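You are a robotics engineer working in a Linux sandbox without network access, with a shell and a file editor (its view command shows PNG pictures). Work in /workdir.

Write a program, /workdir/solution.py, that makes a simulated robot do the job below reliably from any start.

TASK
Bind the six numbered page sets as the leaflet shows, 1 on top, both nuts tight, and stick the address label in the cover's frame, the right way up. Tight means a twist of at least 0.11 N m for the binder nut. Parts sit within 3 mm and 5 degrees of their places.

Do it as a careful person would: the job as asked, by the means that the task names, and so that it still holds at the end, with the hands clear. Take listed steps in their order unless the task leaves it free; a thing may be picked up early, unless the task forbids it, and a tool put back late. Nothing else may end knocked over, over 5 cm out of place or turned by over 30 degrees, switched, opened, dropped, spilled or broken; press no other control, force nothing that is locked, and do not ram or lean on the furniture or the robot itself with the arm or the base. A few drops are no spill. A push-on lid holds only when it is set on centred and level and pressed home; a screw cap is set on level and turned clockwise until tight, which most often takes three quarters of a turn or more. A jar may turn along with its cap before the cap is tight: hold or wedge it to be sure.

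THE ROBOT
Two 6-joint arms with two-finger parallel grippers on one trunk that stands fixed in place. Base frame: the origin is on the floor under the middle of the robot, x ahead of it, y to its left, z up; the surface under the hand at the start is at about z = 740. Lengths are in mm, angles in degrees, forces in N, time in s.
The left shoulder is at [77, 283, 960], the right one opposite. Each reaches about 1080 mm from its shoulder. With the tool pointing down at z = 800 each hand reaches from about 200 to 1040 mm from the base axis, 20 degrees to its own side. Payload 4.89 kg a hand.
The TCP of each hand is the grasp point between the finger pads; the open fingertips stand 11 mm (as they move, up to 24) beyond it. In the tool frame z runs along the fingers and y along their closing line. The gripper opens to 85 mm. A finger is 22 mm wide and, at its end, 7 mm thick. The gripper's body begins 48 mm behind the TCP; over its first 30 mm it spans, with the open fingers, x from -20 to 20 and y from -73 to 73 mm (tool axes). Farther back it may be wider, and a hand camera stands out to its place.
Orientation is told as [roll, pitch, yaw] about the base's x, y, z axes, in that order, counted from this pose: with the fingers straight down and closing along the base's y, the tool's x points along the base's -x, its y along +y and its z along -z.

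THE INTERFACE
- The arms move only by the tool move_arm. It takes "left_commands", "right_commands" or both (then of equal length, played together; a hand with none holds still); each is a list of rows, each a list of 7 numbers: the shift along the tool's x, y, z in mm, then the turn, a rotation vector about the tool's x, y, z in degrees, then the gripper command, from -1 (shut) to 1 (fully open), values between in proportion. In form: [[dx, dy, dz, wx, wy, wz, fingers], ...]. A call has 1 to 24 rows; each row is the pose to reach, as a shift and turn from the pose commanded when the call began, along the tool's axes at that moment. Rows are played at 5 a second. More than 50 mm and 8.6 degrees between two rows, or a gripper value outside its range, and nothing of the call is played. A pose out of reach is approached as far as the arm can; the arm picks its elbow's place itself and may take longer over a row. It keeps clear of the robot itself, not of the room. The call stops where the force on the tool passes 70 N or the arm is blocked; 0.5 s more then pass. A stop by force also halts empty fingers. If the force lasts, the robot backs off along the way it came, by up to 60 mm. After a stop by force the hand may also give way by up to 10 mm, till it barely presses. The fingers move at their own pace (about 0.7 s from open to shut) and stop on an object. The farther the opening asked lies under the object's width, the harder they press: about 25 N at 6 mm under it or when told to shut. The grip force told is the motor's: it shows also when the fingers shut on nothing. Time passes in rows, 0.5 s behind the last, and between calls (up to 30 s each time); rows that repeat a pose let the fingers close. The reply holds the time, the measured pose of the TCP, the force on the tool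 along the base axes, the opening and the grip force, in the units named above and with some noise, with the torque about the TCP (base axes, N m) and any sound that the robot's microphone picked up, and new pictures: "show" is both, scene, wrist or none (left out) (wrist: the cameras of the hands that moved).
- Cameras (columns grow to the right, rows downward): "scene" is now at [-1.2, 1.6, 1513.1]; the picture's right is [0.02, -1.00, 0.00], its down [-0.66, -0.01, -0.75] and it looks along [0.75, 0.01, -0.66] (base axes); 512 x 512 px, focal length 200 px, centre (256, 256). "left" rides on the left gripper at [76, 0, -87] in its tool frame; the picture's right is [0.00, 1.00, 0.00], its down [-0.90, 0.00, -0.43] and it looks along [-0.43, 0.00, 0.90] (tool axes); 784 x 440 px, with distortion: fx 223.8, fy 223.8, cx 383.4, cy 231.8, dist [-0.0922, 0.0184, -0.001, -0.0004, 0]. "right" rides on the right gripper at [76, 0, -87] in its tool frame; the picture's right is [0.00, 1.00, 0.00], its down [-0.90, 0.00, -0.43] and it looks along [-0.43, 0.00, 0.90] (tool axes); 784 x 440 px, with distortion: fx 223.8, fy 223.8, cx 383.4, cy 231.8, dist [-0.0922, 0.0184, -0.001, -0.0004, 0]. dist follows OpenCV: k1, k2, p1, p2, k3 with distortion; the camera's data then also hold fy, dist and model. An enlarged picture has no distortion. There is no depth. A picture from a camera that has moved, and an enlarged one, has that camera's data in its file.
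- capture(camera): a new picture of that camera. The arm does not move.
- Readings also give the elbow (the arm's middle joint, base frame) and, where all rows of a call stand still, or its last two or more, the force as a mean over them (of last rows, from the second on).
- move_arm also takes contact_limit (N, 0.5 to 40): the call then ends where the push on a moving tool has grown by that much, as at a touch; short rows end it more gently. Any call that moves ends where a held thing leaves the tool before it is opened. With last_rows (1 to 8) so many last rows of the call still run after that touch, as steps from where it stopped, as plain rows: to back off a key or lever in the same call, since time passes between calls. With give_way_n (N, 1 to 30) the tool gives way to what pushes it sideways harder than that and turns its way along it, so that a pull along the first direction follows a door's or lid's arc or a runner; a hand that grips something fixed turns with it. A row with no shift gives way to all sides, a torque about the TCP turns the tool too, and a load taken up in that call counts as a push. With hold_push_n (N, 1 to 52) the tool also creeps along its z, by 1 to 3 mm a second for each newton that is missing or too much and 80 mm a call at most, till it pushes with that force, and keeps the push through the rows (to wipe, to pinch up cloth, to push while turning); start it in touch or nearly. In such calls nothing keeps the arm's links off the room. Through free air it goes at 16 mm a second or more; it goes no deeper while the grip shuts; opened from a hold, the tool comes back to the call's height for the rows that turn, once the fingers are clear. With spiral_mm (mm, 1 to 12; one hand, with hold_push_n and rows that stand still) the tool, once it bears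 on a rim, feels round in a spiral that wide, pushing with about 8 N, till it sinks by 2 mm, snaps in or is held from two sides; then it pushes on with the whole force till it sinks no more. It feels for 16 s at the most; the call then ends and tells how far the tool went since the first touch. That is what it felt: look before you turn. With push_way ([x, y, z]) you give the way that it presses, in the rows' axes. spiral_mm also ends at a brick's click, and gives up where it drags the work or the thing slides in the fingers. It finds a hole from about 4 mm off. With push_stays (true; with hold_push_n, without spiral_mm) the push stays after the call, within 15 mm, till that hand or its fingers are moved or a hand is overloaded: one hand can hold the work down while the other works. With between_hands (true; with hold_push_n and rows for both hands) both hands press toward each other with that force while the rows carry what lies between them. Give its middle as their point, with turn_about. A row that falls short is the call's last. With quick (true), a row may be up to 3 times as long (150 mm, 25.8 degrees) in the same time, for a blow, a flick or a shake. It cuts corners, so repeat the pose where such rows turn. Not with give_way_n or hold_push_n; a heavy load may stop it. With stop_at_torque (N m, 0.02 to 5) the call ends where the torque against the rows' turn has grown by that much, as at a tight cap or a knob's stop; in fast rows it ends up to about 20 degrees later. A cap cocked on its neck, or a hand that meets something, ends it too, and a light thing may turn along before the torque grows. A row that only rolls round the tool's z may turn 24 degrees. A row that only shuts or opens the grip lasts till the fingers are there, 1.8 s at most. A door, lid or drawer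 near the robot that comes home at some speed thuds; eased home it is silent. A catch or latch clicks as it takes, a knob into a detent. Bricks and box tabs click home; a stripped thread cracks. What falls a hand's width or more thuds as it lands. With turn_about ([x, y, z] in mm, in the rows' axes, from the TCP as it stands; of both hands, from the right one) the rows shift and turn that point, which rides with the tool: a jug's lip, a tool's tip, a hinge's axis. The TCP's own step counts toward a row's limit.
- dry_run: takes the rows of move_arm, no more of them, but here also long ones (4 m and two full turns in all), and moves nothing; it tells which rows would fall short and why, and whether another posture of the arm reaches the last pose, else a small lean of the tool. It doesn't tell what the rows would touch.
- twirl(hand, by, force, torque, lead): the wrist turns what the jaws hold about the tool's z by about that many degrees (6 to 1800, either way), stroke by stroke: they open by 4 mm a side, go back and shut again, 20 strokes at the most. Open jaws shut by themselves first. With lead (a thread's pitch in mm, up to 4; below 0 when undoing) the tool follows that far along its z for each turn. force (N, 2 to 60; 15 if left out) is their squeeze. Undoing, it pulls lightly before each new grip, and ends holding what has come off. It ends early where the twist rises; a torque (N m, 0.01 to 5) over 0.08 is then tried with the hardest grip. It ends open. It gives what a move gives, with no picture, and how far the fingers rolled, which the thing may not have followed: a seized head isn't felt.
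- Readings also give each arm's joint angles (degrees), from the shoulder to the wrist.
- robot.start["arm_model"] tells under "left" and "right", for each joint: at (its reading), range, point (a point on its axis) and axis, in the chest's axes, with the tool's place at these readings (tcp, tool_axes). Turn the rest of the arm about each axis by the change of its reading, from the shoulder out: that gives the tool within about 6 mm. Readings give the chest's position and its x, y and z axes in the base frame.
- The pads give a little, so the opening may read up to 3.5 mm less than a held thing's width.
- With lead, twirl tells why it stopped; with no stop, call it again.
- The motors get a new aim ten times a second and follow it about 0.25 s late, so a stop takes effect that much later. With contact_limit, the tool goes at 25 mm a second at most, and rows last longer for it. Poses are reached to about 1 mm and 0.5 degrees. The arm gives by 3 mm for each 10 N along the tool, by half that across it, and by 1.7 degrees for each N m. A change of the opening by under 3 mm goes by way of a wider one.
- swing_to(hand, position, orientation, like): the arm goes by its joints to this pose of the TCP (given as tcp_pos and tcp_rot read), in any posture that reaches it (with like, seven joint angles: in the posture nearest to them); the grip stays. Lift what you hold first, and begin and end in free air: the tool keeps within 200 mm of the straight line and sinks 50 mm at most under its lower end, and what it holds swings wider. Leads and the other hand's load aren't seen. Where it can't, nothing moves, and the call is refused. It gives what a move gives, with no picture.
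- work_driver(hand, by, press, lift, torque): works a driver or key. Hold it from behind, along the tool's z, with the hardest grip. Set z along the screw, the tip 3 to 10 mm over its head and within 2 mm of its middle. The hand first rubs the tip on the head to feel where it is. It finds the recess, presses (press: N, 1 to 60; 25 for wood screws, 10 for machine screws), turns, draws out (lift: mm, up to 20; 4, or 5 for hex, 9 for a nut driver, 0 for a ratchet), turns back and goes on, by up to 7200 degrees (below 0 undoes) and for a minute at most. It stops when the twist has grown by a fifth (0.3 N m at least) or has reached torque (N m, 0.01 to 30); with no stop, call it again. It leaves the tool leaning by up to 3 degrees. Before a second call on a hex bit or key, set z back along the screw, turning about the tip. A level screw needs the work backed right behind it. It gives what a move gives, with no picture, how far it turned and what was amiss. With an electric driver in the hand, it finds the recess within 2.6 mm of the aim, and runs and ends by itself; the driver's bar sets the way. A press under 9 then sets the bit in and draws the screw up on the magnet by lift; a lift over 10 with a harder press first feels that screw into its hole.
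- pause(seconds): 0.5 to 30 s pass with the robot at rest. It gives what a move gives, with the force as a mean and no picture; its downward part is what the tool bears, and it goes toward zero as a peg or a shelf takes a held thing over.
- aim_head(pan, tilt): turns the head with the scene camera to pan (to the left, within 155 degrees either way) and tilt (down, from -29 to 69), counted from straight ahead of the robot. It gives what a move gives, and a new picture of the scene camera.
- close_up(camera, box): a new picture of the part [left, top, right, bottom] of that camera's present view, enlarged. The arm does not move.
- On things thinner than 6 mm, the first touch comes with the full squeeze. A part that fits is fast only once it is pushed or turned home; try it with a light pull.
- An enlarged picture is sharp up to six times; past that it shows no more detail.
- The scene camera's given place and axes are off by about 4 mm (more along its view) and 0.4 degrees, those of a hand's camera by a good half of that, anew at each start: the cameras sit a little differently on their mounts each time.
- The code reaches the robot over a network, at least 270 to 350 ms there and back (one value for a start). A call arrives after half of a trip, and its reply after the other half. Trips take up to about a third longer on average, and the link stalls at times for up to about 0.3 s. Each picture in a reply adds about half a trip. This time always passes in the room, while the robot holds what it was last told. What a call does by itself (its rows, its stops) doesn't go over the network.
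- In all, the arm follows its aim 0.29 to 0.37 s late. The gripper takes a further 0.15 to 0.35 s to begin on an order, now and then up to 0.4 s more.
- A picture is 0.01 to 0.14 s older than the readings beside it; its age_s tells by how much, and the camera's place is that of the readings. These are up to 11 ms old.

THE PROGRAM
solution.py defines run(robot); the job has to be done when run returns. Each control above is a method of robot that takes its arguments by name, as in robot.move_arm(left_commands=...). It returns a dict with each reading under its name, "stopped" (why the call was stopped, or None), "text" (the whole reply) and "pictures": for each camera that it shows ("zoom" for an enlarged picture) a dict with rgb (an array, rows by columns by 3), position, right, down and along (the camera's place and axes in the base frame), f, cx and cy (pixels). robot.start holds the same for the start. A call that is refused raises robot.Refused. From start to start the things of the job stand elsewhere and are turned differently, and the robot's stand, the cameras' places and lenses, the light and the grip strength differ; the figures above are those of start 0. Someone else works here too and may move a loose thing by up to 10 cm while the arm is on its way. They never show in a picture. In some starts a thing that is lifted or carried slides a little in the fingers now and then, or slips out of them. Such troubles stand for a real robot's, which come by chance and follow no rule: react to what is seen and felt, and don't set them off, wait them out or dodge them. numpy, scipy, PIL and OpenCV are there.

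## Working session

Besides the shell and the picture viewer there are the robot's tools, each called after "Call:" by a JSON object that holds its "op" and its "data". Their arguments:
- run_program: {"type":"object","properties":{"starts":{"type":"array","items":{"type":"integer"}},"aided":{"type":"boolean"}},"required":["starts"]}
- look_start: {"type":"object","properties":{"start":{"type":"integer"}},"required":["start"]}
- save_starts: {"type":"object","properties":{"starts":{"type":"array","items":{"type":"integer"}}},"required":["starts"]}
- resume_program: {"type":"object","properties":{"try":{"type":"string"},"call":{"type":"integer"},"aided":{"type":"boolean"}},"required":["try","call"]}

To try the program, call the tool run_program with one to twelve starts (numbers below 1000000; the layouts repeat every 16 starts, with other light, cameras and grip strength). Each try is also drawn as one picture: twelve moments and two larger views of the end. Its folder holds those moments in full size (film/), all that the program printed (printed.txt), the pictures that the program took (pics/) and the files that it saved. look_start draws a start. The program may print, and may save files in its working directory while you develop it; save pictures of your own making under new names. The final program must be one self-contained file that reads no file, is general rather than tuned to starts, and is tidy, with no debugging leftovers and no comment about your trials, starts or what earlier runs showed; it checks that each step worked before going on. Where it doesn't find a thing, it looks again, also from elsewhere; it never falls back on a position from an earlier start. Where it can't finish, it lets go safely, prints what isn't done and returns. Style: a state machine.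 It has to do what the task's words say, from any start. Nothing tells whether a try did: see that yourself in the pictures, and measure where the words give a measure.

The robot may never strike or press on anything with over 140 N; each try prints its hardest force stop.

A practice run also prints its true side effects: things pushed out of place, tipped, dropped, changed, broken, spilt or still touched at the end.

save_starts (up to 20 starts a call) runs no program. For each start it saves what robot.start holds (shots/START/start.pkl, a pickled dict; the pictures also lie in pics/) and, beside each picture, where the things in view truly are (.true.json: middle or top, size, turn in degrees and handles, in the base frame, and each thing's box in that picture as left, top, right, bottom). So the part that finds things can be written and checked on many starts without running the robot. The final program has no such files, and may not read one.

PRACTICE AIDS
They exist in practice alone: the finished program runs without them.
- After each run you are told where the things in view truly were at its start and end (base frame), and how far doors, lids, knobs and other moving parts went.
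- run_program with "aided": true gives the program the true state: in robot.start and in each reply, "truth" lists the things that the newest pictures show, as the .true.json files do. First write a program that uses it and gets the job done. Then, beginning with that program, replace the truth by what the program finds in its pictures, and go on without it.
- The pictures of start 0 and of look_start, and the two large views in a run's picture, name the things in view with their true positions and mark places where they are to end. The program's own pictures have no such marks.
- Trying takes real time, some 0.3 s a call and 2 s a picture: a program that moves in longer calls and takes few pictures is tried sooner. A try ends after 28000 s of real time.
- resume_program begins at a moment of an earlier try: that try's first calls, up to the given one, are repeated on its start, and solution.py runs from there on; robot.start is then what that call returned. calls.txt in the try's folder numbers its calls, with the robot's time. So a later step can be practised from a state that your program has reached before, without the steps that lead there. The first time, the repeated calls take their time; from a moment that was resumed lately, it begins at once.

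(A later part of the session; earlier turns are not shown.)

Call:
{"op": "run_program", "data": {"starts": [114,118,121,125,127,112], "aided": true}}

```text
start 114: the program ran to its end; ended at 157 s after 75 calls; force stops 0; side effects: none; picture: runs/044_start114/film.png
truly, at the start (base frame, mm): red page set middle [755.0, 340.0, 839.0], turned -90.0 degrees; orange page set middle [857.0, 340.0, 851.0], turned -90.0 degrees; yellow page set middle [687.0, 340.0, 831.0], turned -90.0 degrees; green page set middle [823.0, 340.0, 847.0], turned -90.0 degrees; blue page set middle [721.0, 340.0, 835.0], turned -90.0 degrees; purple page set middle [789.0, 340.0, 843.0], turned -90.0 degrees; front cover middle [891.0, 340.0, 846.0], turned -90.0 degrees; address label middle [855.0, -332.0, 815.0], turned -94.0 degrees; clamp bar middle [688.0, 8.0, 744.0], turned -98.0 degrees; binder nut middle [933.0, -111.0, 746.0], turned -97.0 degrees; binder nut middle [792.0, -148.0, 746.0], turned 69.0 degrees; post binder middle [810.0, 50.0, 818.0], turned -90.0 degrees
truly, at the end (base frame, mm): red page set middle [755.0, 340.0, 839.0], turned -90.0 degrees; orange page set middle [857.0, 340.0, 851.0], turned -90.0 degrees; yellow page set middle [687.0, 340.0, 831.0], turned -90.0 degrees; green page set middle [823.0, 340.0, 847.0], turned -90.0 degrees; blue page set middle [721.0, 340.0, 835.0], turned -90.0 degrees; purple page set middle [789.0, 340.0, 843.0], turned -90.0 degrees; front cover middle [891.0, 340.0, 846.0], turned -90.0 degrees; address label middle [855.0, -332.0, 815.0], turned -94.0 degrees; clamp bar middle [688.0, 8.0, 744.0], turned -98.0 degrees; binder nut middle [757.0, -147.0, 746.0], turned 104.0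 degrees; post binder middle [810.0, 50.0, 818.0], turned -90.0 degrees; label feeder middle [904.0, -336.0, 777.0], turned -94.0 degrees; leaflet middle [1117.0, -16.0, 873.0], turned -80.0 degrees
pick_sheet: the nut is not between the fingers
Not done: page set 6, page set 5, page set 4, page set 3, page set 2, page set 1, front cover, clamp bar, nut, nut, label

start 118: the program ran to its end; ended at 200 s after 95 calls; force stops 0; side effects: none; picture: runs/044_start118/film.png
truly, at the start (base frame, mm): red page set middle [755.0, 340.0, 839.0], turned -90.0 degrees; orange page set middle [857.0, 340.0, 851.0], turned -90.0 degrees; yellow page set middle [687.0, 340.0, 831.0], turned -90.0 degrees; green page set middle [823.0, 340.0, 847.0], turned -90.0 degrees; blue page set middle [721.0, 340.0, 835.0], turned -90.0 degrees; purple page set middle [789.0, 340.0, 843.0], turned -90.0 degrees; front cover middle [891.0, 340.0, 846.0], turned -90.0 degrees; address label middle [810.0, -345.0, 815.0], turned -94.0 degrees; clamp bar middle [864.0, -174.0, 744.0], turned 7.0 degrees; binder nut middle [826.0, -108.0, 746.0], turned -107.0 degrees; binder nut middle [849.0, -242.0, 746.0], turned -44.0 degrees; post binder middle [810.0, 50.0, 818.0], turned -90.0 degrees
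truly, at the end (base frame, mm): red page set middle [755.0, 340.0, 839.0], turned -90.0 degrees; orange page set middle [857.0, 340.0, 851.0], turned -90.0 degrees; yellow page set middle [687.0, 340.0, 831.0], turned -90.0 degrees; green page set middle [823.0, 340.0, 847.0], turned -90.0 degrees; blue page set middle [721.0, 340.0, 835.0], turned -90.0 degrees; purple page set middle [789.0, 340.0, 843.0], turned -90.0 degrees; front cover middle [891.0, 340.0, 846.0], turned -90.0 degrees; address label middle [810.0, -345.0, 815.0], turned -94.0 degrees; clamp bar middle [864.0, -176.0, 744.0], turned 10.0 degrees; binder nut middle [822.0, -118.0, 746.0], turned -107.0 degrees; binder nut middle [849.0, -242.0, 746.0], turned -44.0 degrees; label feeder middle [858.0, -349.0, 777.0], turned -94.0 degrees
pick_sheet: the nut is not to be found
Not done: page set 6, page set 5, page set 4, page set 3, page set 2, page set 1, front cover, clamp bar, nut, nut, label

start 121: the program ran to its end; ended at 276 s after 137 calls; force stops 0; side effects: none; picture: runs/044_start121/film.png
truly, at the start (base frame, mm): red page set middle [755.0, 290.0, 839.0], turned -90.0 degrees; orange page set middle [857.0, 290.0, 851.0], turned -90.0 degrees; yellow page set middle [687.0, 290.0, 831.0], turned -90.0 degrees; green page set middle [823.0, 290.0, 847.0], turned -90.0 degrees; blue page set middle [721.0, 290.0, 835.0], turned -90.0 degrees; purple page set middle [789.0, 290.0, 843.0], turned -90.0 degrees; front cover middle [891.0, 290.0, 846.0], turned -90.0 degrees; address label middle [874.0, -375.0, 815.0], turned -105.0 degrees; clamp bar middle [712.0, -232.0, 744.0], turned 72.0 degrees; binder nut middle [816.0, -231.0, 746.0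], turned -80.0 degrees; binder nut middle [752.0, -390.0, 746.0], turned -8.0 degrees; post binder middle [810.0, 0.0, 818.0], turned -90.0 degrees
truly, at the end (base frame, mm): 
pick_sheet: the nut is not to be found
Not done: page set 6, page set 5, page set 4, page set 3, page set 2, page set 1, front cover, clamp bar, nut, nut, label

start 125: the program ran to its end; ended at 185 s after 92 calls; force stops 0; side effects: none; picture: runs/044_start125/film.png
truly, at the start (base frame, mm): red page set middle [755.0, 290.0, 839.0], turned -90.0 degrees; orange page set middle [857.0, 290.0, 851.0], turned -90.0 degrees; yellow page set middle [687.0, 290.0, 831.0], turned -90.0 degrees; green page set middle [823.0, 290.0, 847.0], turned -90.0 degrees; blue page set middle [721.0, 290.0, 835.0], turned -90.0 degrees; purple page set middle [789.0, 290.0, 843.0], turned -90.0 degrees; front cover middle [891.0, 290.0, 846.0], turned -90.0 degrees; address label middle [786.0, -387.0, 815.0], turned -98.0 degrees; clamp bar middle [656.0, -106.0, 744.0], turned -123.0 degrees; binder nut middle [846.0, -174.0, 746.0], turned -74.0 degrees; binder nut middle [850.0, -261.0, 746.0], turned -40.0 degrees; post binder middle [810.0, 0.0, 818.0], turned -90.0 degrees; label feeder middle [834.0, -394.0, 777.0], turned -98.0 degrees
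truly, at the end (base frame, mm): red page set middle [755.0, 290.0, 839.0], turned -90.0 degrees; orange page set middle [857.0, 290.0, 851.0], turned -90.0 degrees; yellow page set middle [687.0, 290.0, 831.0], turned -90.0 degrees; green page set middle [823.0, 290.0, 847.0], turned -90.0 degrees; blue page set middle [721.0, 290.0, 835.0], turned -90.0 degrees; purple page set middle [789.0, 290.0, 843.0], turned -90.0 degrees; front cover middle [891.0, 290.0, 846.0], turned -90.0 degrees; address label middle [786.0, -387.0, 815.0], turned -98.0 degrees; clamp bar middle [656.0, -106.0, 744.0], turned -123.0 degrees; binder nut middle [846.0, -174.0, 746.0], turned -74.0 degrees; binder nut middle [812.0, -230.0, 746.0], turned -40.0 degrees; label feeder middle [834.0, -394.0, 777.0], turned -98.0 degrees
pick_sheet: the nut is not to be found
Not done: page set 6, page set 5, page set 4, page set 3, page set 2, page set 1, front cover, clamp bar, nut, nut, label

start 127: the program ran to its end; ended at 140 s after 74 calls; force stops 0; side effects: none; picture: runs/044_start127/film.png
truly, at the start (base frame, mm): red page set middle [755.0, 190.0, 839.0], turned -90.0 degrees; orange page set middle [857.0, 190.0, 851.0], turned -90.0 degrees; yellow page set middle [687.0, 190.0, 831.0], turned -90.0 degrees; green page set middle [823.0, 190.0, 847.0], turned -90.0 degrees; blue page set middle [721.0, 190.0, 835.0], turned -90.0 degrees; purple page set middle [789.0, 190.0, 843.0], turned -90.0 degrees; front cover middle [891.0, 190.0, 846.0], turned -90.0 degrees; address label middle [846.0, -418.0, 815.0], turned -75.0 degrees; clamp bar middle [707.0, -574.0, 744.0], turned -107.0 degrees; binder nut middle [771.0, -440.0, 746.0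], turned -177.0 degrees; binder nut middle [771.0, -379.0, 746.0], turned 120.0 degrees; post binder middle [810.0, -100.0, 818.0], turned -90.0 degrees; label feeder middle [894.0, -405.0, 777.0], turned -75.0 degrees
truly, at the end (base frame, mm): red page set middle [755.0, 190.0, 839.0], turned -90.0 degrees; orange page set middle [857.0, 190.0, 851.0], turned -90.0 degrees; yellow page set middle [687.0, 190.0, 831.0], turned -90.0 degrees; green page set middle [823.0, 190.0, 847.0], turned -90.0 degrees; blue page set middle [721.0, 190.0, 835.0], turned -90.0 degrees; purple page set middle [789.0, 190.0, 843.0], turned -90.0 degrees; front cover middle [891.0, 190.0, 846.0], turned -90.0 degrees; address label middle [846.0, -418.0, 815.0], turned -75.0 degrees; clamp bar middle [707.0, -574.0, 744.0], turned -107.0 degrees; binder nut middle [771.0, -440.0, 746.0], turned -177.0 degrees; binder nut middle [765.0, -376.0, 746.0], turned 120.0 degrees; label feeder middle [894.0, -405.0, 777.0], turned -75.0 degrees
pick_sheet: the nut is not to be found
Not done: page set 6, page set 5, page set 4, page set 3, page set 2, page set 1, front cover, clamp bar, nut, nut, label

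start 112: the program ran to its end; ended at 219 s after 104 calls; force stops 0; side effects: none; picture: runs/044_start112/film.png
truly, at the start (base frame, mm): red page set middle [755.0, 290.0, 839.0], turned -90.0 degrees; orange page set middle [857.0, 290.0, 851.0], turned -90.0 degrees; yellow page set middle [687.0, 290.0, 831.0], turned -90.0 degrees; green page set middle [823.0, 290.0, 847.0], turned -90.0 degrees; blue page set middle [721.0, 290.0, 835.0], turned -90.0 degrees; purple page set middle [789.0, 290.0, 843.0], turned -90.0 degrees; front cover middle [891.0, 290.0, 846.0], turned -90.0 degrees; address label middle [883.0, -410.0, 815.0], turned -88.0 degrees; clamp bar middle [695.0, -38.0, 744.0], turned -96.0 degrees; binder nut middle [956.0, -253.0, 746.0], turned -116.0 degrees; binder nut middle [714.0, -234.0, 746.0], turned 123.0 degrees; post binder middle [810.0, 0.0, 818.0], turned -90.0 degrees
truly, at the end (base frame, mm): red page set middle [755.0, 290.0, 839.0], turned -90.0 degrees; orange page set middle [857.0, 290.0, 851.0], turned -90.0 degrees; yellow page set middle [687.0, 290.0, 831.0], turned -90.0 degrees; green page set middle [823.0, 290.0, 847.0], turned -90.0 degrees; blue page set middle [721.0, 290.0, 835.0], turned -90.0 degrees; purple page set middle [789.0, 290.0, 843.0], turned -90.0 degrees; front cover middle [891.0, 290.0, 846.0], turned -90.0 degrees; address label middle [883.0, -410.0, 815.0], turned -88.0 degrees; clamp bar middle [695.0, -38.0, 744.0], turned -96.0 degrees; binder nut middle [956.0, -253.0, 746.0], turned -116.0 degrees; binder nut middle [781.0, -233.0, 746.0], turned 127.0 degrees; post binder middle [810.0, 0.0, 818.0], turned -90.0 degrees; label feeder middle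 [932.0, -408.0, 777.0], turned -88.0 degrees; leaflet middle [1083.0, 19.0, 873.0], turned -91.0 degrees
Not done: page set 6, page set 5, page set 4, page set 3, page set 2, page set 1, front cover, clamp bar, nut, nut, label
```

```bash
cd /workdir; for r in runs/044_start*; do echo $r; grep -E "SETB|EXPECT|DRAGGED|FLIPPED|RESULT|# drag|# hole" $r/log.txt | cut -c1-110; done
```

```text
runs/044_start112
   # hole 0.894 0.548
   # hole 0.674 2.163
   # FLIPPED [ 706.4  -230.14  740.  ] -1.0
   # drag right [ 708.28 -229.59  777.44] [[ 0.  0.  0.]
   # EXPECT [ 775.05 -226.87  749.1 ]
   # hole 0.684 2.055
   # hole 0.91 0.513
   # RESULT [ 781.06 -232.45  765.3 ]
runs/044_start114
   # hole 0.902 0.53
   # drag right [ 793.58 -147.14  777.44] [[  0.   0.   0.]
   # EXPECT [ 721.74 -147.82  740.  ]
   # hole 0.818 0.75
   # DRAGGED [ 764.32 -148.17  740.  ]
runs/044_start118
   # hole 0.9 0.47
   # drag right [ 827.91 -106.68  777.44] [[  0.     0.     0.  ]
   # EXPECT [ 791.09 -168.04  740.  ]
   # hole 0.038 0.752
   # hole 0.075 0.795
   # hole 0.022 0.601
   # hole 0.105 0.809
   # hole 0.07 0.761
   # hole 0.156 0.793
runs/044_start121
   # hole 0.913 0.611
   # drag right [ 818.52 -230.43  777.44] [[  0.     0.     0.  ]
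   # EXPECT [ 750.84 -206.97  740.  ]
   # hole 0.915 0.502
   # DRAGGED [ 785.   -217.96  740.  ]
   # hole 0.684 2.195
   # FLIPPED [ 793.94 -219.67  740.  ] -1.0
   # drag right [ 795.83 -219.15  777.44] [[  0.     0.     0.  ]
   # EXPECT [ 727.04 -197.68  749.1 ]
   # hole 0.053 0.838
   # hole 0.109 1.075
   # hole 0.021 0.442
   # hole 0.172 1.007
   # hole 0.082 0.832
   # hole 0.12 1.079
   # hole 0.077 0.84
   # hole 0.161 1.077
runs/044_start125
   # hole 0.873 0.577
   # drag right [ 852.48 -260.28  777.44] [[  0.     0.     0.  ]
   # EXPECT [ 796.93 -215.67  740.  ]
   # hole 0.894 0.509
   # DRAGGED [ 830.53 -237.35  740.  ]
   # drag right [ 832.44 -236.9   777.44] [[  0.     0.     0.  ]
   # EXPECT [ 765.09 -215.17  749.1 ]
runs/044_start127
   # hole 0.891 0.609
   # drag right [ 776.96 -377.9   778.27] [[  0.     0.     0.  ]
   # EXPECT [ 705.32 -354.3   740.  ]
```

```bash
cd /workdir; ls; cat mk.sh; wc -l src/*.py; cat src/a_base.py
```

```text
dev
mk.sh
pics
runs
shots
solution.py
src
start0
#!/bin/bash
# mk.sh [run_folder call]  -> dev build, optionally resuming
cd /workdir; cat src/a_base.py src/b_vision.py src/c_rig.py src/d_job.py src/z_dev.py > solution.py
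if [ -n "$1" ]; then L=$(grep "^$2 " runs/$1/states.txt | tail -1 | cut -d' ' -f2-); echo "RESUME = ($2, $L)" >> solution.py; fi
python3 -c "import ast;ast.parse(open('/workdir/solution.py').read())"
  251 src/a_base.py
  288 src/b_vision.py
  216 src/c_rig.py
  786 src/d_job.py
   61 src/z_dev.py
 1602 total
"""Bind six numbered page sets in a post binder and stick the address label on its cover.

Lengths are in mm, angles in degrees, forces in N and torques in N m, all in the base frame.
"""
import itertools
import math
from collections import Counter, namedtuple

import cv2
import numpy as np
from scipy.optimize import least_squares
from scipy.spatial.transform import Rotation

X, Y, Z = np.eye(3)
LEFT, RIGHT = "left", "right"

# The robot.
SHOULDER = {LEFT: np.array([60.0, 420.0, 960.0]), RIGHT: np.array([60.0, -420.0, 960.0])}
WRIST_ASIDE = {LEFT: -134.0, RIGHT: 134.0}
ARM_LENGTH = 817.0
ARM_FOLDED = 290.0
SPIN_LIMIT = 171.0
FINGERS_DOWN = np.diag([-1.0, 1.0, -1.0])
FINGERTIP = 23.5                    # beyond the TCP, with the fingers nearly shut
CAMERA_AT = np.array([76.0, 0.0, -87.0])
CAMERA_AXES = np.array([[0.0, -0.9026, -0.4305], [1.0, 0.0, 0.0], [0.0, -0.4305, 0.9026]])
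WATCHING = (-150, 240, 30)          # spin, distance and least tilt of a hand that watches the posts

# Heights at the workplace, and the parts' sizes.
TABLE = 740.0
TABLE_EDGE = 272.0                  # in front of the posts
BACK_COVER = 802.0
POST_RIM = 834.3                    # where a post's rounded tip begins
POST_TOP = 836.0
POST_BEHIND = 62.0                  # from the binder's middle
POST_ASIDE = 40.0
SHEET_THICK = 2.45
SHEET_DEPTH = 148.0
HOLE_INSET = 12.0
COVER_TOP = 819.3
FRAME_AHEAD = 78.0                  # from the posts
SLOT_PITCH, SLOT_RISE, FIRST_SLOT_TOP = 34.0, 4.0, 896.0
TAB_HEIGHT = 18.0
BAR_THICK, BAR_WIDTH = 9.0, 18.0
NUT_THICK, NUT_WIDTH = 13.0, 23.5
NUT_START = 833.0                   # a nut's underside where the thread begins
THREAD_PITCH = 0.8
LABEL_ON_FEEDER = 816.0
TIGHT = 0.11                        # the twist asked for
WELL_TIGHT = 0.16                   # the twist aimed at, as far as the grip bears it

# The sheets in the leaflet's order. Colours are the log ratios red/green and blue/green
# and the log brightness over the table's.
Sheet = namedtuple("Sheet", "name tab_aside colour")
SHEETS = (
    Sheet("page set 6", -87.5, (0.20, 0.27, 0.55)),
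    Sheet("page set 5", -52.5, (-0.21, 0.20, 0.55)),
    Sheet("page set 4", -17.5, (-0.22, -0.32, 0.45)),
    Sheet("page set 3", 17.5, (0.10, -0.63, 0.45)),
    Sheet("page set 2", 52.5, (0.31, -0.53, 0.40)),
    Sheet("page set 1", 87.5, (0.52, -0.11, 0.25)),
    Sheet("front cover", None, (-0.20, 0.27, -0.45)),
)


class Setback(Exception):
    """A step did not work out."""


# ---------------------------------------------------------------- geometry

def vec(*values):
    return np.array(values, float)


def norm(vector):
    return float(np.linalg.norm(vector))


def turn(axis, degrees):
    return Rotation.from_rotvec(axis * math.radians(degrees)).as_matrix()


def turn_vector(matrix):
    return np.degrees(Rotation.from_matrix(matrix).as_rotvec())


def bearing(vector):
    return math.degrees(math.atan2(vector[1], vector[0]))


def stages(start, end, size):
    """Even steps of at most a size that lead from start to end."""
    return list(np.linspace(start, end, math.ceil(abs(end - start) / size) + 1)[1:])


def polyline(corners, step=20.0):
    return [point for a, b in zip(corners, corners[1:]) for point in np.linspace(a, b, int(norm(b - a) / step) + 2)]


class Pose(namedtuple("Pose", "p R")):
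    """A position and the three axes, as columns, of a hand or a thing."""

    def __matmul__(self, other):
        return Pose(self.p + self.R @ other.p, self.R @ other.R)

    def inverse(self):
        return Pose(-self.R.T @ self.p, self.R.T)

    def at(self, *local):
        return self.p + self.R @ local

    def moved(self, shift):
        return Pose(self.p + shift, self.R)

    def toward(self, goal, share):
        return Pose(self.p + share * (goal.p - self.p), self.R @ turn(turn_vector(self.R.T @ goal.R), share))

    def at_height(self, z):
        return self.moved((z - self.p[2]) * Z)

    @property
    def yaw(self):
        return bearing(self.R[:, 0])


def level(x=0.0, y=0.0, z=0.0, yaw=0.0):
    return Pose(vec(x, y, z), turn(Z, yaw))


def tool_axes(heading, tilt, spin):
    """Fingers tilted from straight down toward heading; spin 0 puts the camera on the underside."""
    return turn(Z, heading) @ turn(Y, -tilt) @ turn(Z, spin) @ FINGERS_DOWN


def other(hand):
    return LEFT if hand == RIGHT else RIGHT


def outward(hand, point):
    return bearing(point - SHOULDER[hand])


def posture(hand, pose):
    """The reach that the arm has to spare at a pose, its last joint's angle and where its forearm ends."""
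    wrist = pose.at(0, 0, -242) - SHOULDER[hand]
    aside = WRIST_ASIDE[hand]
    swing = math.atan2(wrist[1], wrist[0]) - math.asin(aside / max(norm(wrist[:2]), 200))
    across = vec(-math.sin(swing), math.cos(swing), 0)
    link = np.cross(across, pose.R[:, 2])
    link /= norm(link)
    forearm = wrist + 100 * link - aside * across
    return ARM_LENGTH - norm(forearm), -bearing(pose.R.T @ link), SHOULDER[hand] + forearm


def reachable(hand, pose, spare=4.0):
    reach, spin, _ = posture(hand, pose)
    return spare <= reach <= ARM_LENGTH - ARM_FOLDED and abs(spin) <= SPIN_LIMIT


def within_reach(hand, pose):
    """The pose, drawn toward the shoulder as far as the arm needs."""
    inward = -turn(Z, outward(hand, pose.p)) @ X
    for _ in range(4):
        pose = pose.moved(inward * max(0.0, 10 - posture(hand, pose)[0]))
    return pose


def between(hand, start, end, step=45.0):
    """Rows from start to end, going the way round that the last joint allows."""
    spin_a, spin_b = posture(hand, start)[1], posture(hand, end)[1]
    unspun = start.R @ turn(Z, -spin_a)
    swing = turn_vector(unspun.T @ end.R @ turn(Z, -spin_b))
    angle = norm(swing + (spin_b - spin_a) * Z)
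    count = max(1, math.ceil(norm(end.p - start.p) / step), math.ceil(angle / 8.3))
    return [Pose(start.p + (end.p - start.p) * t,
                 unspun @ turn(swing, t) @ turn(Z, spin_a + (spin_b - spin_a) * t))
            for t in np.arange(1, count + 1) / count]


def route(hand, start, ways, step=45.0):
    return [row for a, b in zip([start, *ways], ways) for row in between(hand, a, b, step)]


def hand_spheres(opening):
    """The hand's shape as rows of x, y, z and radius in the tool frame."""
    pad = opening / 2
    knuckle = vec(pad + 25, -27 - pad ** 2 / 140)
    elbow = vec(55.5 + pad / 4, -63.5 - pad / 2)
    finger = [(x, pad + 4, z, 4) for x in (-7, 7) for z in (19, 8, -3)]
    finger += [(x, y, z, 7) for x in (-7, 7) for y, z in ((pad + 9, -16), knuckle, (knuckle + elbow) / 2, elbow)]
    finger.append((0, 22, -62, 22))
    body = [(0, 0, z, 42) for z in range(-105, -280, -35)] + [(81, 0, -97, 31), (48, 0, -110, 22)]
    return np.array(finger + [(x, -y, z, r) for x, y, z, r in finger] + body, float)


class Box(namedtuple("Box", "pose half")):
    """An obstacle."""

    def gap(self, centres, radii):
        beyond = np.abs((centres - self.pose.p) @ self.pose.R) - self.half
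        distance = np.linalg.norm(beyond.clip(0), axis=1) + beyond.max(axis=1).clip(None, 0)
        return float((distance - radii).min())


def block(pose, back, front, aside, top, bottom=TABLE):
    """An upright obstacle, measured from a pose."""
    middle = (pose @ level((back + front) / 2)).at_height((bottom + top) / 2)
    return Box(middle, vec((back - front) / 2, aside, (top - bottom) / 2))


def clearance(poses, spheres, boxes):
    """The smallest gap between a hand at these poses and the obstacles or the table."""
    centres = np.vstack([pose.p + spheres[:, :3] @ pose.R.T for pose in poses])
    radii = np.tile(spheres[:, 3], len(poses))
    over_table = (centres[:, 2] - radii - TABLE)[radii > 10].min(initial=99)
    return min([over_table] + [box.gap(centres, radii) for box in boxes])


def pinch(tilt, spin):
    """The hand's pose for holding a flat part, counted from the middle of the part's underside."""
    axes = tool_axes(0, tilt, spin)
    tip = vec(min(6, tilt / 4), 0, 1.8 + 11 * math.sin(math.radians(tilt)))
    return Pose(tip - FINGERTIP * axes[:, 2], axes)


def rolling(point, heading, tilt):
    """The hand's pose for rolling a nut over about a point between the fingertips."""
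    axes = tool_axes(heading, tilt, 0)
    return Pose(point - (FINGERTIP - 4.5) * axes[:, 2], axes)


def label_grip(tilt):
    """The hand's pose for holding the label by its near right corner, counted from the label's middle."""
    axes = tool_axes(0, tilt, 90)
    return Pose(vec(-11.3, -45.5, -0.7) - 30 * axes[:, 2], axes)


def pressing(point, axes):
    """The hand's pose with the lowest edge of its shut fingertips at a point."""
    lowest = -np.sign(axes[2].round(2)) * (11, 7, 0) + FINGERTIP * Z
    return Pose(point - axes @ lowest, axes)


def corridor(hand, pose, way=Z):
    """Poses that lead from a grasp into free air: first along a way, then up."""
    out = pose.moved(55 * way / way[2])
    higher = [within_reach(hand, out.at_height(pose.p[2] + rise)) for rise in (105, 150)]
    return [pose, pose.moved(20 * way), within_reach(hand, out), *higher]
```

```bash
cd /workdir; cat src/c_rig.py
```

```text
# ---------------------------------------------------------------- arms and cameras

class Rig:
    """The robot's controls in terms of poses, with what is known to stand in the way."""

    def __init__(self, robot):
        self.robot = robot
        self.now = robot.start
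        self.lens = dict(robot.start["pictures"])
        self.table = {camera: table_colour(log_colours(data)) for camera, data in self.lens.items()}
        self.mount = {LEFT: level(), RIGHT: level()}
        self.head_shift = np.zeros(3)   # what the head camera's given place is off by
        self.opening = {LEFT: 85.0, RIGHT: 85.0}
        self.aim = {hand: self.pose(hand) for hand in (LEFT, RIGHT)}    # the commanded poses
        self.obstacles = {}

    def call(self, control, **arguments):
        try:
            self.now = {**self.now, **getattr(self.robot, control)(**arguments)}
        except self.robot.Refused as refusal:
            raise Setback(f"{control} was refused: {refusal}") from refusal
        return self.now

    def pose(self, hand):
        axes = Rotation.from_euler("xyz", self.now[hand + "_tcp_rot"], degrees=True).as_matrix()
        return Pose(vec(*self.now[hand + "_tcp_pos"]), axes @ FINGERS_DOWN)

    def width(self, hand):
        return self.now[hand + "_width"]

    def force(self, hand):
        return vec(*self.now[hand + "_contact_force"])

    def torque(self, hand, about):
        lever = (self.pose(hand).p - about) / 1000
        return vec(*self.now[hand + "_ft_torque"]) + np.cross(lever, self.force(hand))

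    def twist(self, hand, about):
        """The torque about the upright through a point, as the mean of several readings."""
        readings = [self.torque(hand, about)[2]]
        for _ in range(3):
            self.call("pause", seconds=0.5)
            readings.append(self.torque(hand, about)[2])
        return float(np.mean(readings))

    def play(self, hand, poses, **options):
        """Pass through poses that are a row apart. Returns why the arm stopped early, or None."""
        for first in range(0, len(poses), 24):
            batch = poses[first:first + 24]
            steps = [self.aim[hand].inverse() @ pose for pose in batch]
            rows = [[float(v) for v in (*step.p, *turn_vector(step.R), self.opening[hand] / 42.5 - 1)]
                    for step in steps]
            stopped = self.call("move_arm", **{hand + "_commands": rows}, **options)["stopped"]
            if stopped or "hold_push_n" in options:
                self.aim[hand] = self.pose(hand)
            else:
                self.track(hand, batch[-1])
                if norm(self.pose(hand).p - batch[-1].p) > 15:
                    raise Setback(f"the {hand} arm fell short")
            if stopped:
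                return stopped
        return None

    def track(self, hand, goal):
        """Keep the commanded pose true to the measured one, unless a load bends the arm."""
        bent = norm(self.force(hand)) > 3.5
        self.aim[hand] = goal.toward(self.pose(hand), 0 if bent else 0.3 if self.arrived(hand, goal) else 1)

    def arrived(self, hand, goal):
        miss = goal.inverse() @ self.pose(hand)
        return norm(miss.p) < 2.5 and norm(turn_vector(miss.R)) < 1.2

    def follow(self, hand, poses, **options):
        """Pass through poses where nothing should stop the arm."""
        stopped = self.play(hand, poses, **options)
        if stopped:
            raise Setback(stopped)

    def move(self, hand, *ways, step=45.0, rest=0):
        self.follow(hand, route(hand, self.aim[hand], ways, step) + [ways[-1]] * rest)

    def shift(self, hand, by, **options):
        self.move(hand, self.aim[hand].moved(by), **options)

    def touch(self, hand, goal, limit, step=3.0):
        """Move gently toward a goal until something is met. Returns the way left then, else None."""
        start = self.aim[hand]
        if not self.play(hand, route(hand, start, [goal], step), contact_limit=limit):
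            return None
        way = goal.p - start.p
        share = (self.pose(hand).p - start.p) @ way / (way @ way)
        self.aim[hand] = start.toward(goal, share)
        return (1 - share) * norm(way)

    def lower(self, hand, depth, limit, step=3.0):
        return self.touch(hand, self.aim[hand].moved(-depth * Z), limit, step)

    def settle(self, hand, goal, point):
        """Go to a pose in free air, making up for the arm's sideways error at a point of the tool frame."""
        if self.touch(hand, goal, 4, step=5) is not None:
            raise Setback("the part in hand met something")
        for _ in range(3):
            error = (goal.at(*point) - self.pose(hand).at(*point)) * (1, 1, 0)
            if norm(error) < 0.55 or norm(self.force(hand)) > 3.5:
                break
            self.shift(hand, error)
        NOTE("settled", goal.at(*point) - self.pose(hand).at(*point))

    def pushing(self, hand, force):
        """The options for a call in which the hand keeps pushing straight down."""
        return {"hold_push_n": force, "push_way": [float(v) for v in -self.aim[hand].R[2]]}

    def wipe(self, hand, ways, force):
        """Slide the hand along a surface that it presses on."""
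        rows = [self.aim[hand]] * 3 + route(hand, self.aim[hand], ways, 6)
        for first in range(0, len(rows), 24):
            batch = [row.at_height(self.aim[hand].p[2]) for row in rows[first:first + 24]]
            self.follow(hand, batch, **self.pushing(hand, force))

    def feel_for_hole(self, hand):
        self.play(hand, [self.aim[hand]] * 3, spiral_mm=4, **self.pushing(hand, 6))
        NOTE(self.now["text"][-400:])

    def fingers(self, hand, opening):
        self.opening[hand] = opening
        self.call("move_arm", **{hand + "_commands": [[0, 0, 0, 0, 0, 0, opening / 42.5 - 1]] * 2})
        return self.width(hand)

    def room(self, poses, opening, load=()):
        """The clearance of a hand at these poses; load holds spheres for what it carries."""
        return clearance(poses, np.vstack([hand_spheres(opening), *load]), self.obstacles.values())

    def in_sight(self, pose, point):
        """Whether the camera of a hand at this pose has a free view of a point."""
        line = np.array(polyline([pose.at(*CAMERA_AT), point], 8))
        return all(box.gap(line, 3) > 0 for box in self.obstacles.values())

    def travel(self, hand, goal, load=()):
        """Go to a pose by the simplest way that keeps clear of the obstacles."""
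        start, home = self.aim[hand], self.home(hand)

        def raised(pose, height, back=0.0):
            return within_reach(hand, pose.at_height(max(pose.p[2], height)).moved(-back * X))

        def spare(ways):
            return self.room(route(hand, start, ways, 30), self.opening[hand], load)

        choices = [[goal]] + [[raised(start, height, back), raised(goal, height, back), goal]
                              for height, back in ((930, 0), (1000, 60), (1080, 150))]
        choices.append([raised(start, 1080, 150), home, raised(goal, 1080, 150), goal])
        wanted = min(25, self.room([start, goal], self.opening[hand], load) - 2)
        ways = max(choices, key=lambda ways: min(wanted, spare(ways)))
        self.move(hand, *[within_reach(hand, row) for row in route(hand, start, ways, 40)[:-1]], goal)

    def home(self, hand):
        """Where a hand waits, out of the other's way and of the head camera's view."""
        return Pose(vec(560, SHOULDER[hand][1], 1220), tool_axes(0, 0, 0))

    def park(self, *hands):
        for hand in hands:
            if norm(self.pose(hand).p - self.home(hand).p) > 20:
                self.travel(hand, self.home(hand))

    def withdraw(self, hand):
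        """Let go, and draw the hand back along its fingers and up into free air."""
        if self.pose(hand).p[2] < 940:
            if self.opening[hand] == 0 and self.width(hand) > 0.6:
                self.fingers(hand, self.width(hand) + 12)
            start = self.aim[hand]
            back = within_reach(hand, start @ level(z=-45))
            self.move(hand, back, within_reach(hand, back.moved(70 * Z)), step=15)

    def viewpoint(self, hand, point, spin, distance, least_tilt):
        """A pose from which the hand's camera looks at a point."""
        sight = CAMERA_AXES @ vec(0, -0.087, 0.996)
        for farther, tilt in itertools.product((0, 40, 80, 160), range(least_tilt, 60, 3)):
            axes = tool_axes(outward(hand, point), tilt, spin)
            pose = Pose(point - axes @ (CAMERA_AT + (distance + farther) * sight), axes)
            if reachable(hand, pose, 15) and self.room([pose], 85) > 15:
                return pose
        return None

    def visit(self, hand, point, *view):
        """Bring a hand, open, to look at a point, with the other one out of the way. Returns whether it could."""
        pose = self.viewpoint(hand, point, *view)
        if pose:
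            self.park(other(hand))
            self.opening[hand] = 85.0
            self.travel(hand, pose)
        return pose is not None

    def aim_head(self, pan, tilt):
        self.lens["scene"] = self.call("aim_head", pan=pan, tilt=tilt)["pictures"]["scene"]

    def look(self, camera, point, radius):
        """An enlarged picture of what lies within a radius of a point."""
        lens = self.lens[camera]
        if camera == "scene":
            eye = Pose(vec(*lens["position"]), np.column_stack([lens["right"], lens["down"], lens["along"]]))
            eye = eye.moved(self.head_shift)
        else:
            self.call("pause", seconds=0.5)
            eye = self.pose(camera) @ Pose(CAMERA_AT, CAMERA_AXES) @ self.mount[camera]
        local = eye.inverse().at(*point)
        slope = local[:2] / local[2]
        k1, k2 = lens.get("dist", (0, 0))[:2]
        square = min(slope @ slope, 3.0)
        middle = vec(lens["cx"], lens["cy"]) + lens["f"] * slope * (1 + k1 * square + k2 * square ** 2)
        size = vec(*lens["rgb"].shape[1::-1])
        half = size * np.clip(lens["f"] * radius / local[2] / size[1], 1 / 12, 0.498)
        middle = middle.clip(half, size - half)
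        box = [int(round(v)) for v in (*(middle - half), *(middle + half))]
        data = self.call("close_up", camera=camera, box=box)["pictures"]["zoom"]
        return Picture(data, eye, self.table[camera])
```

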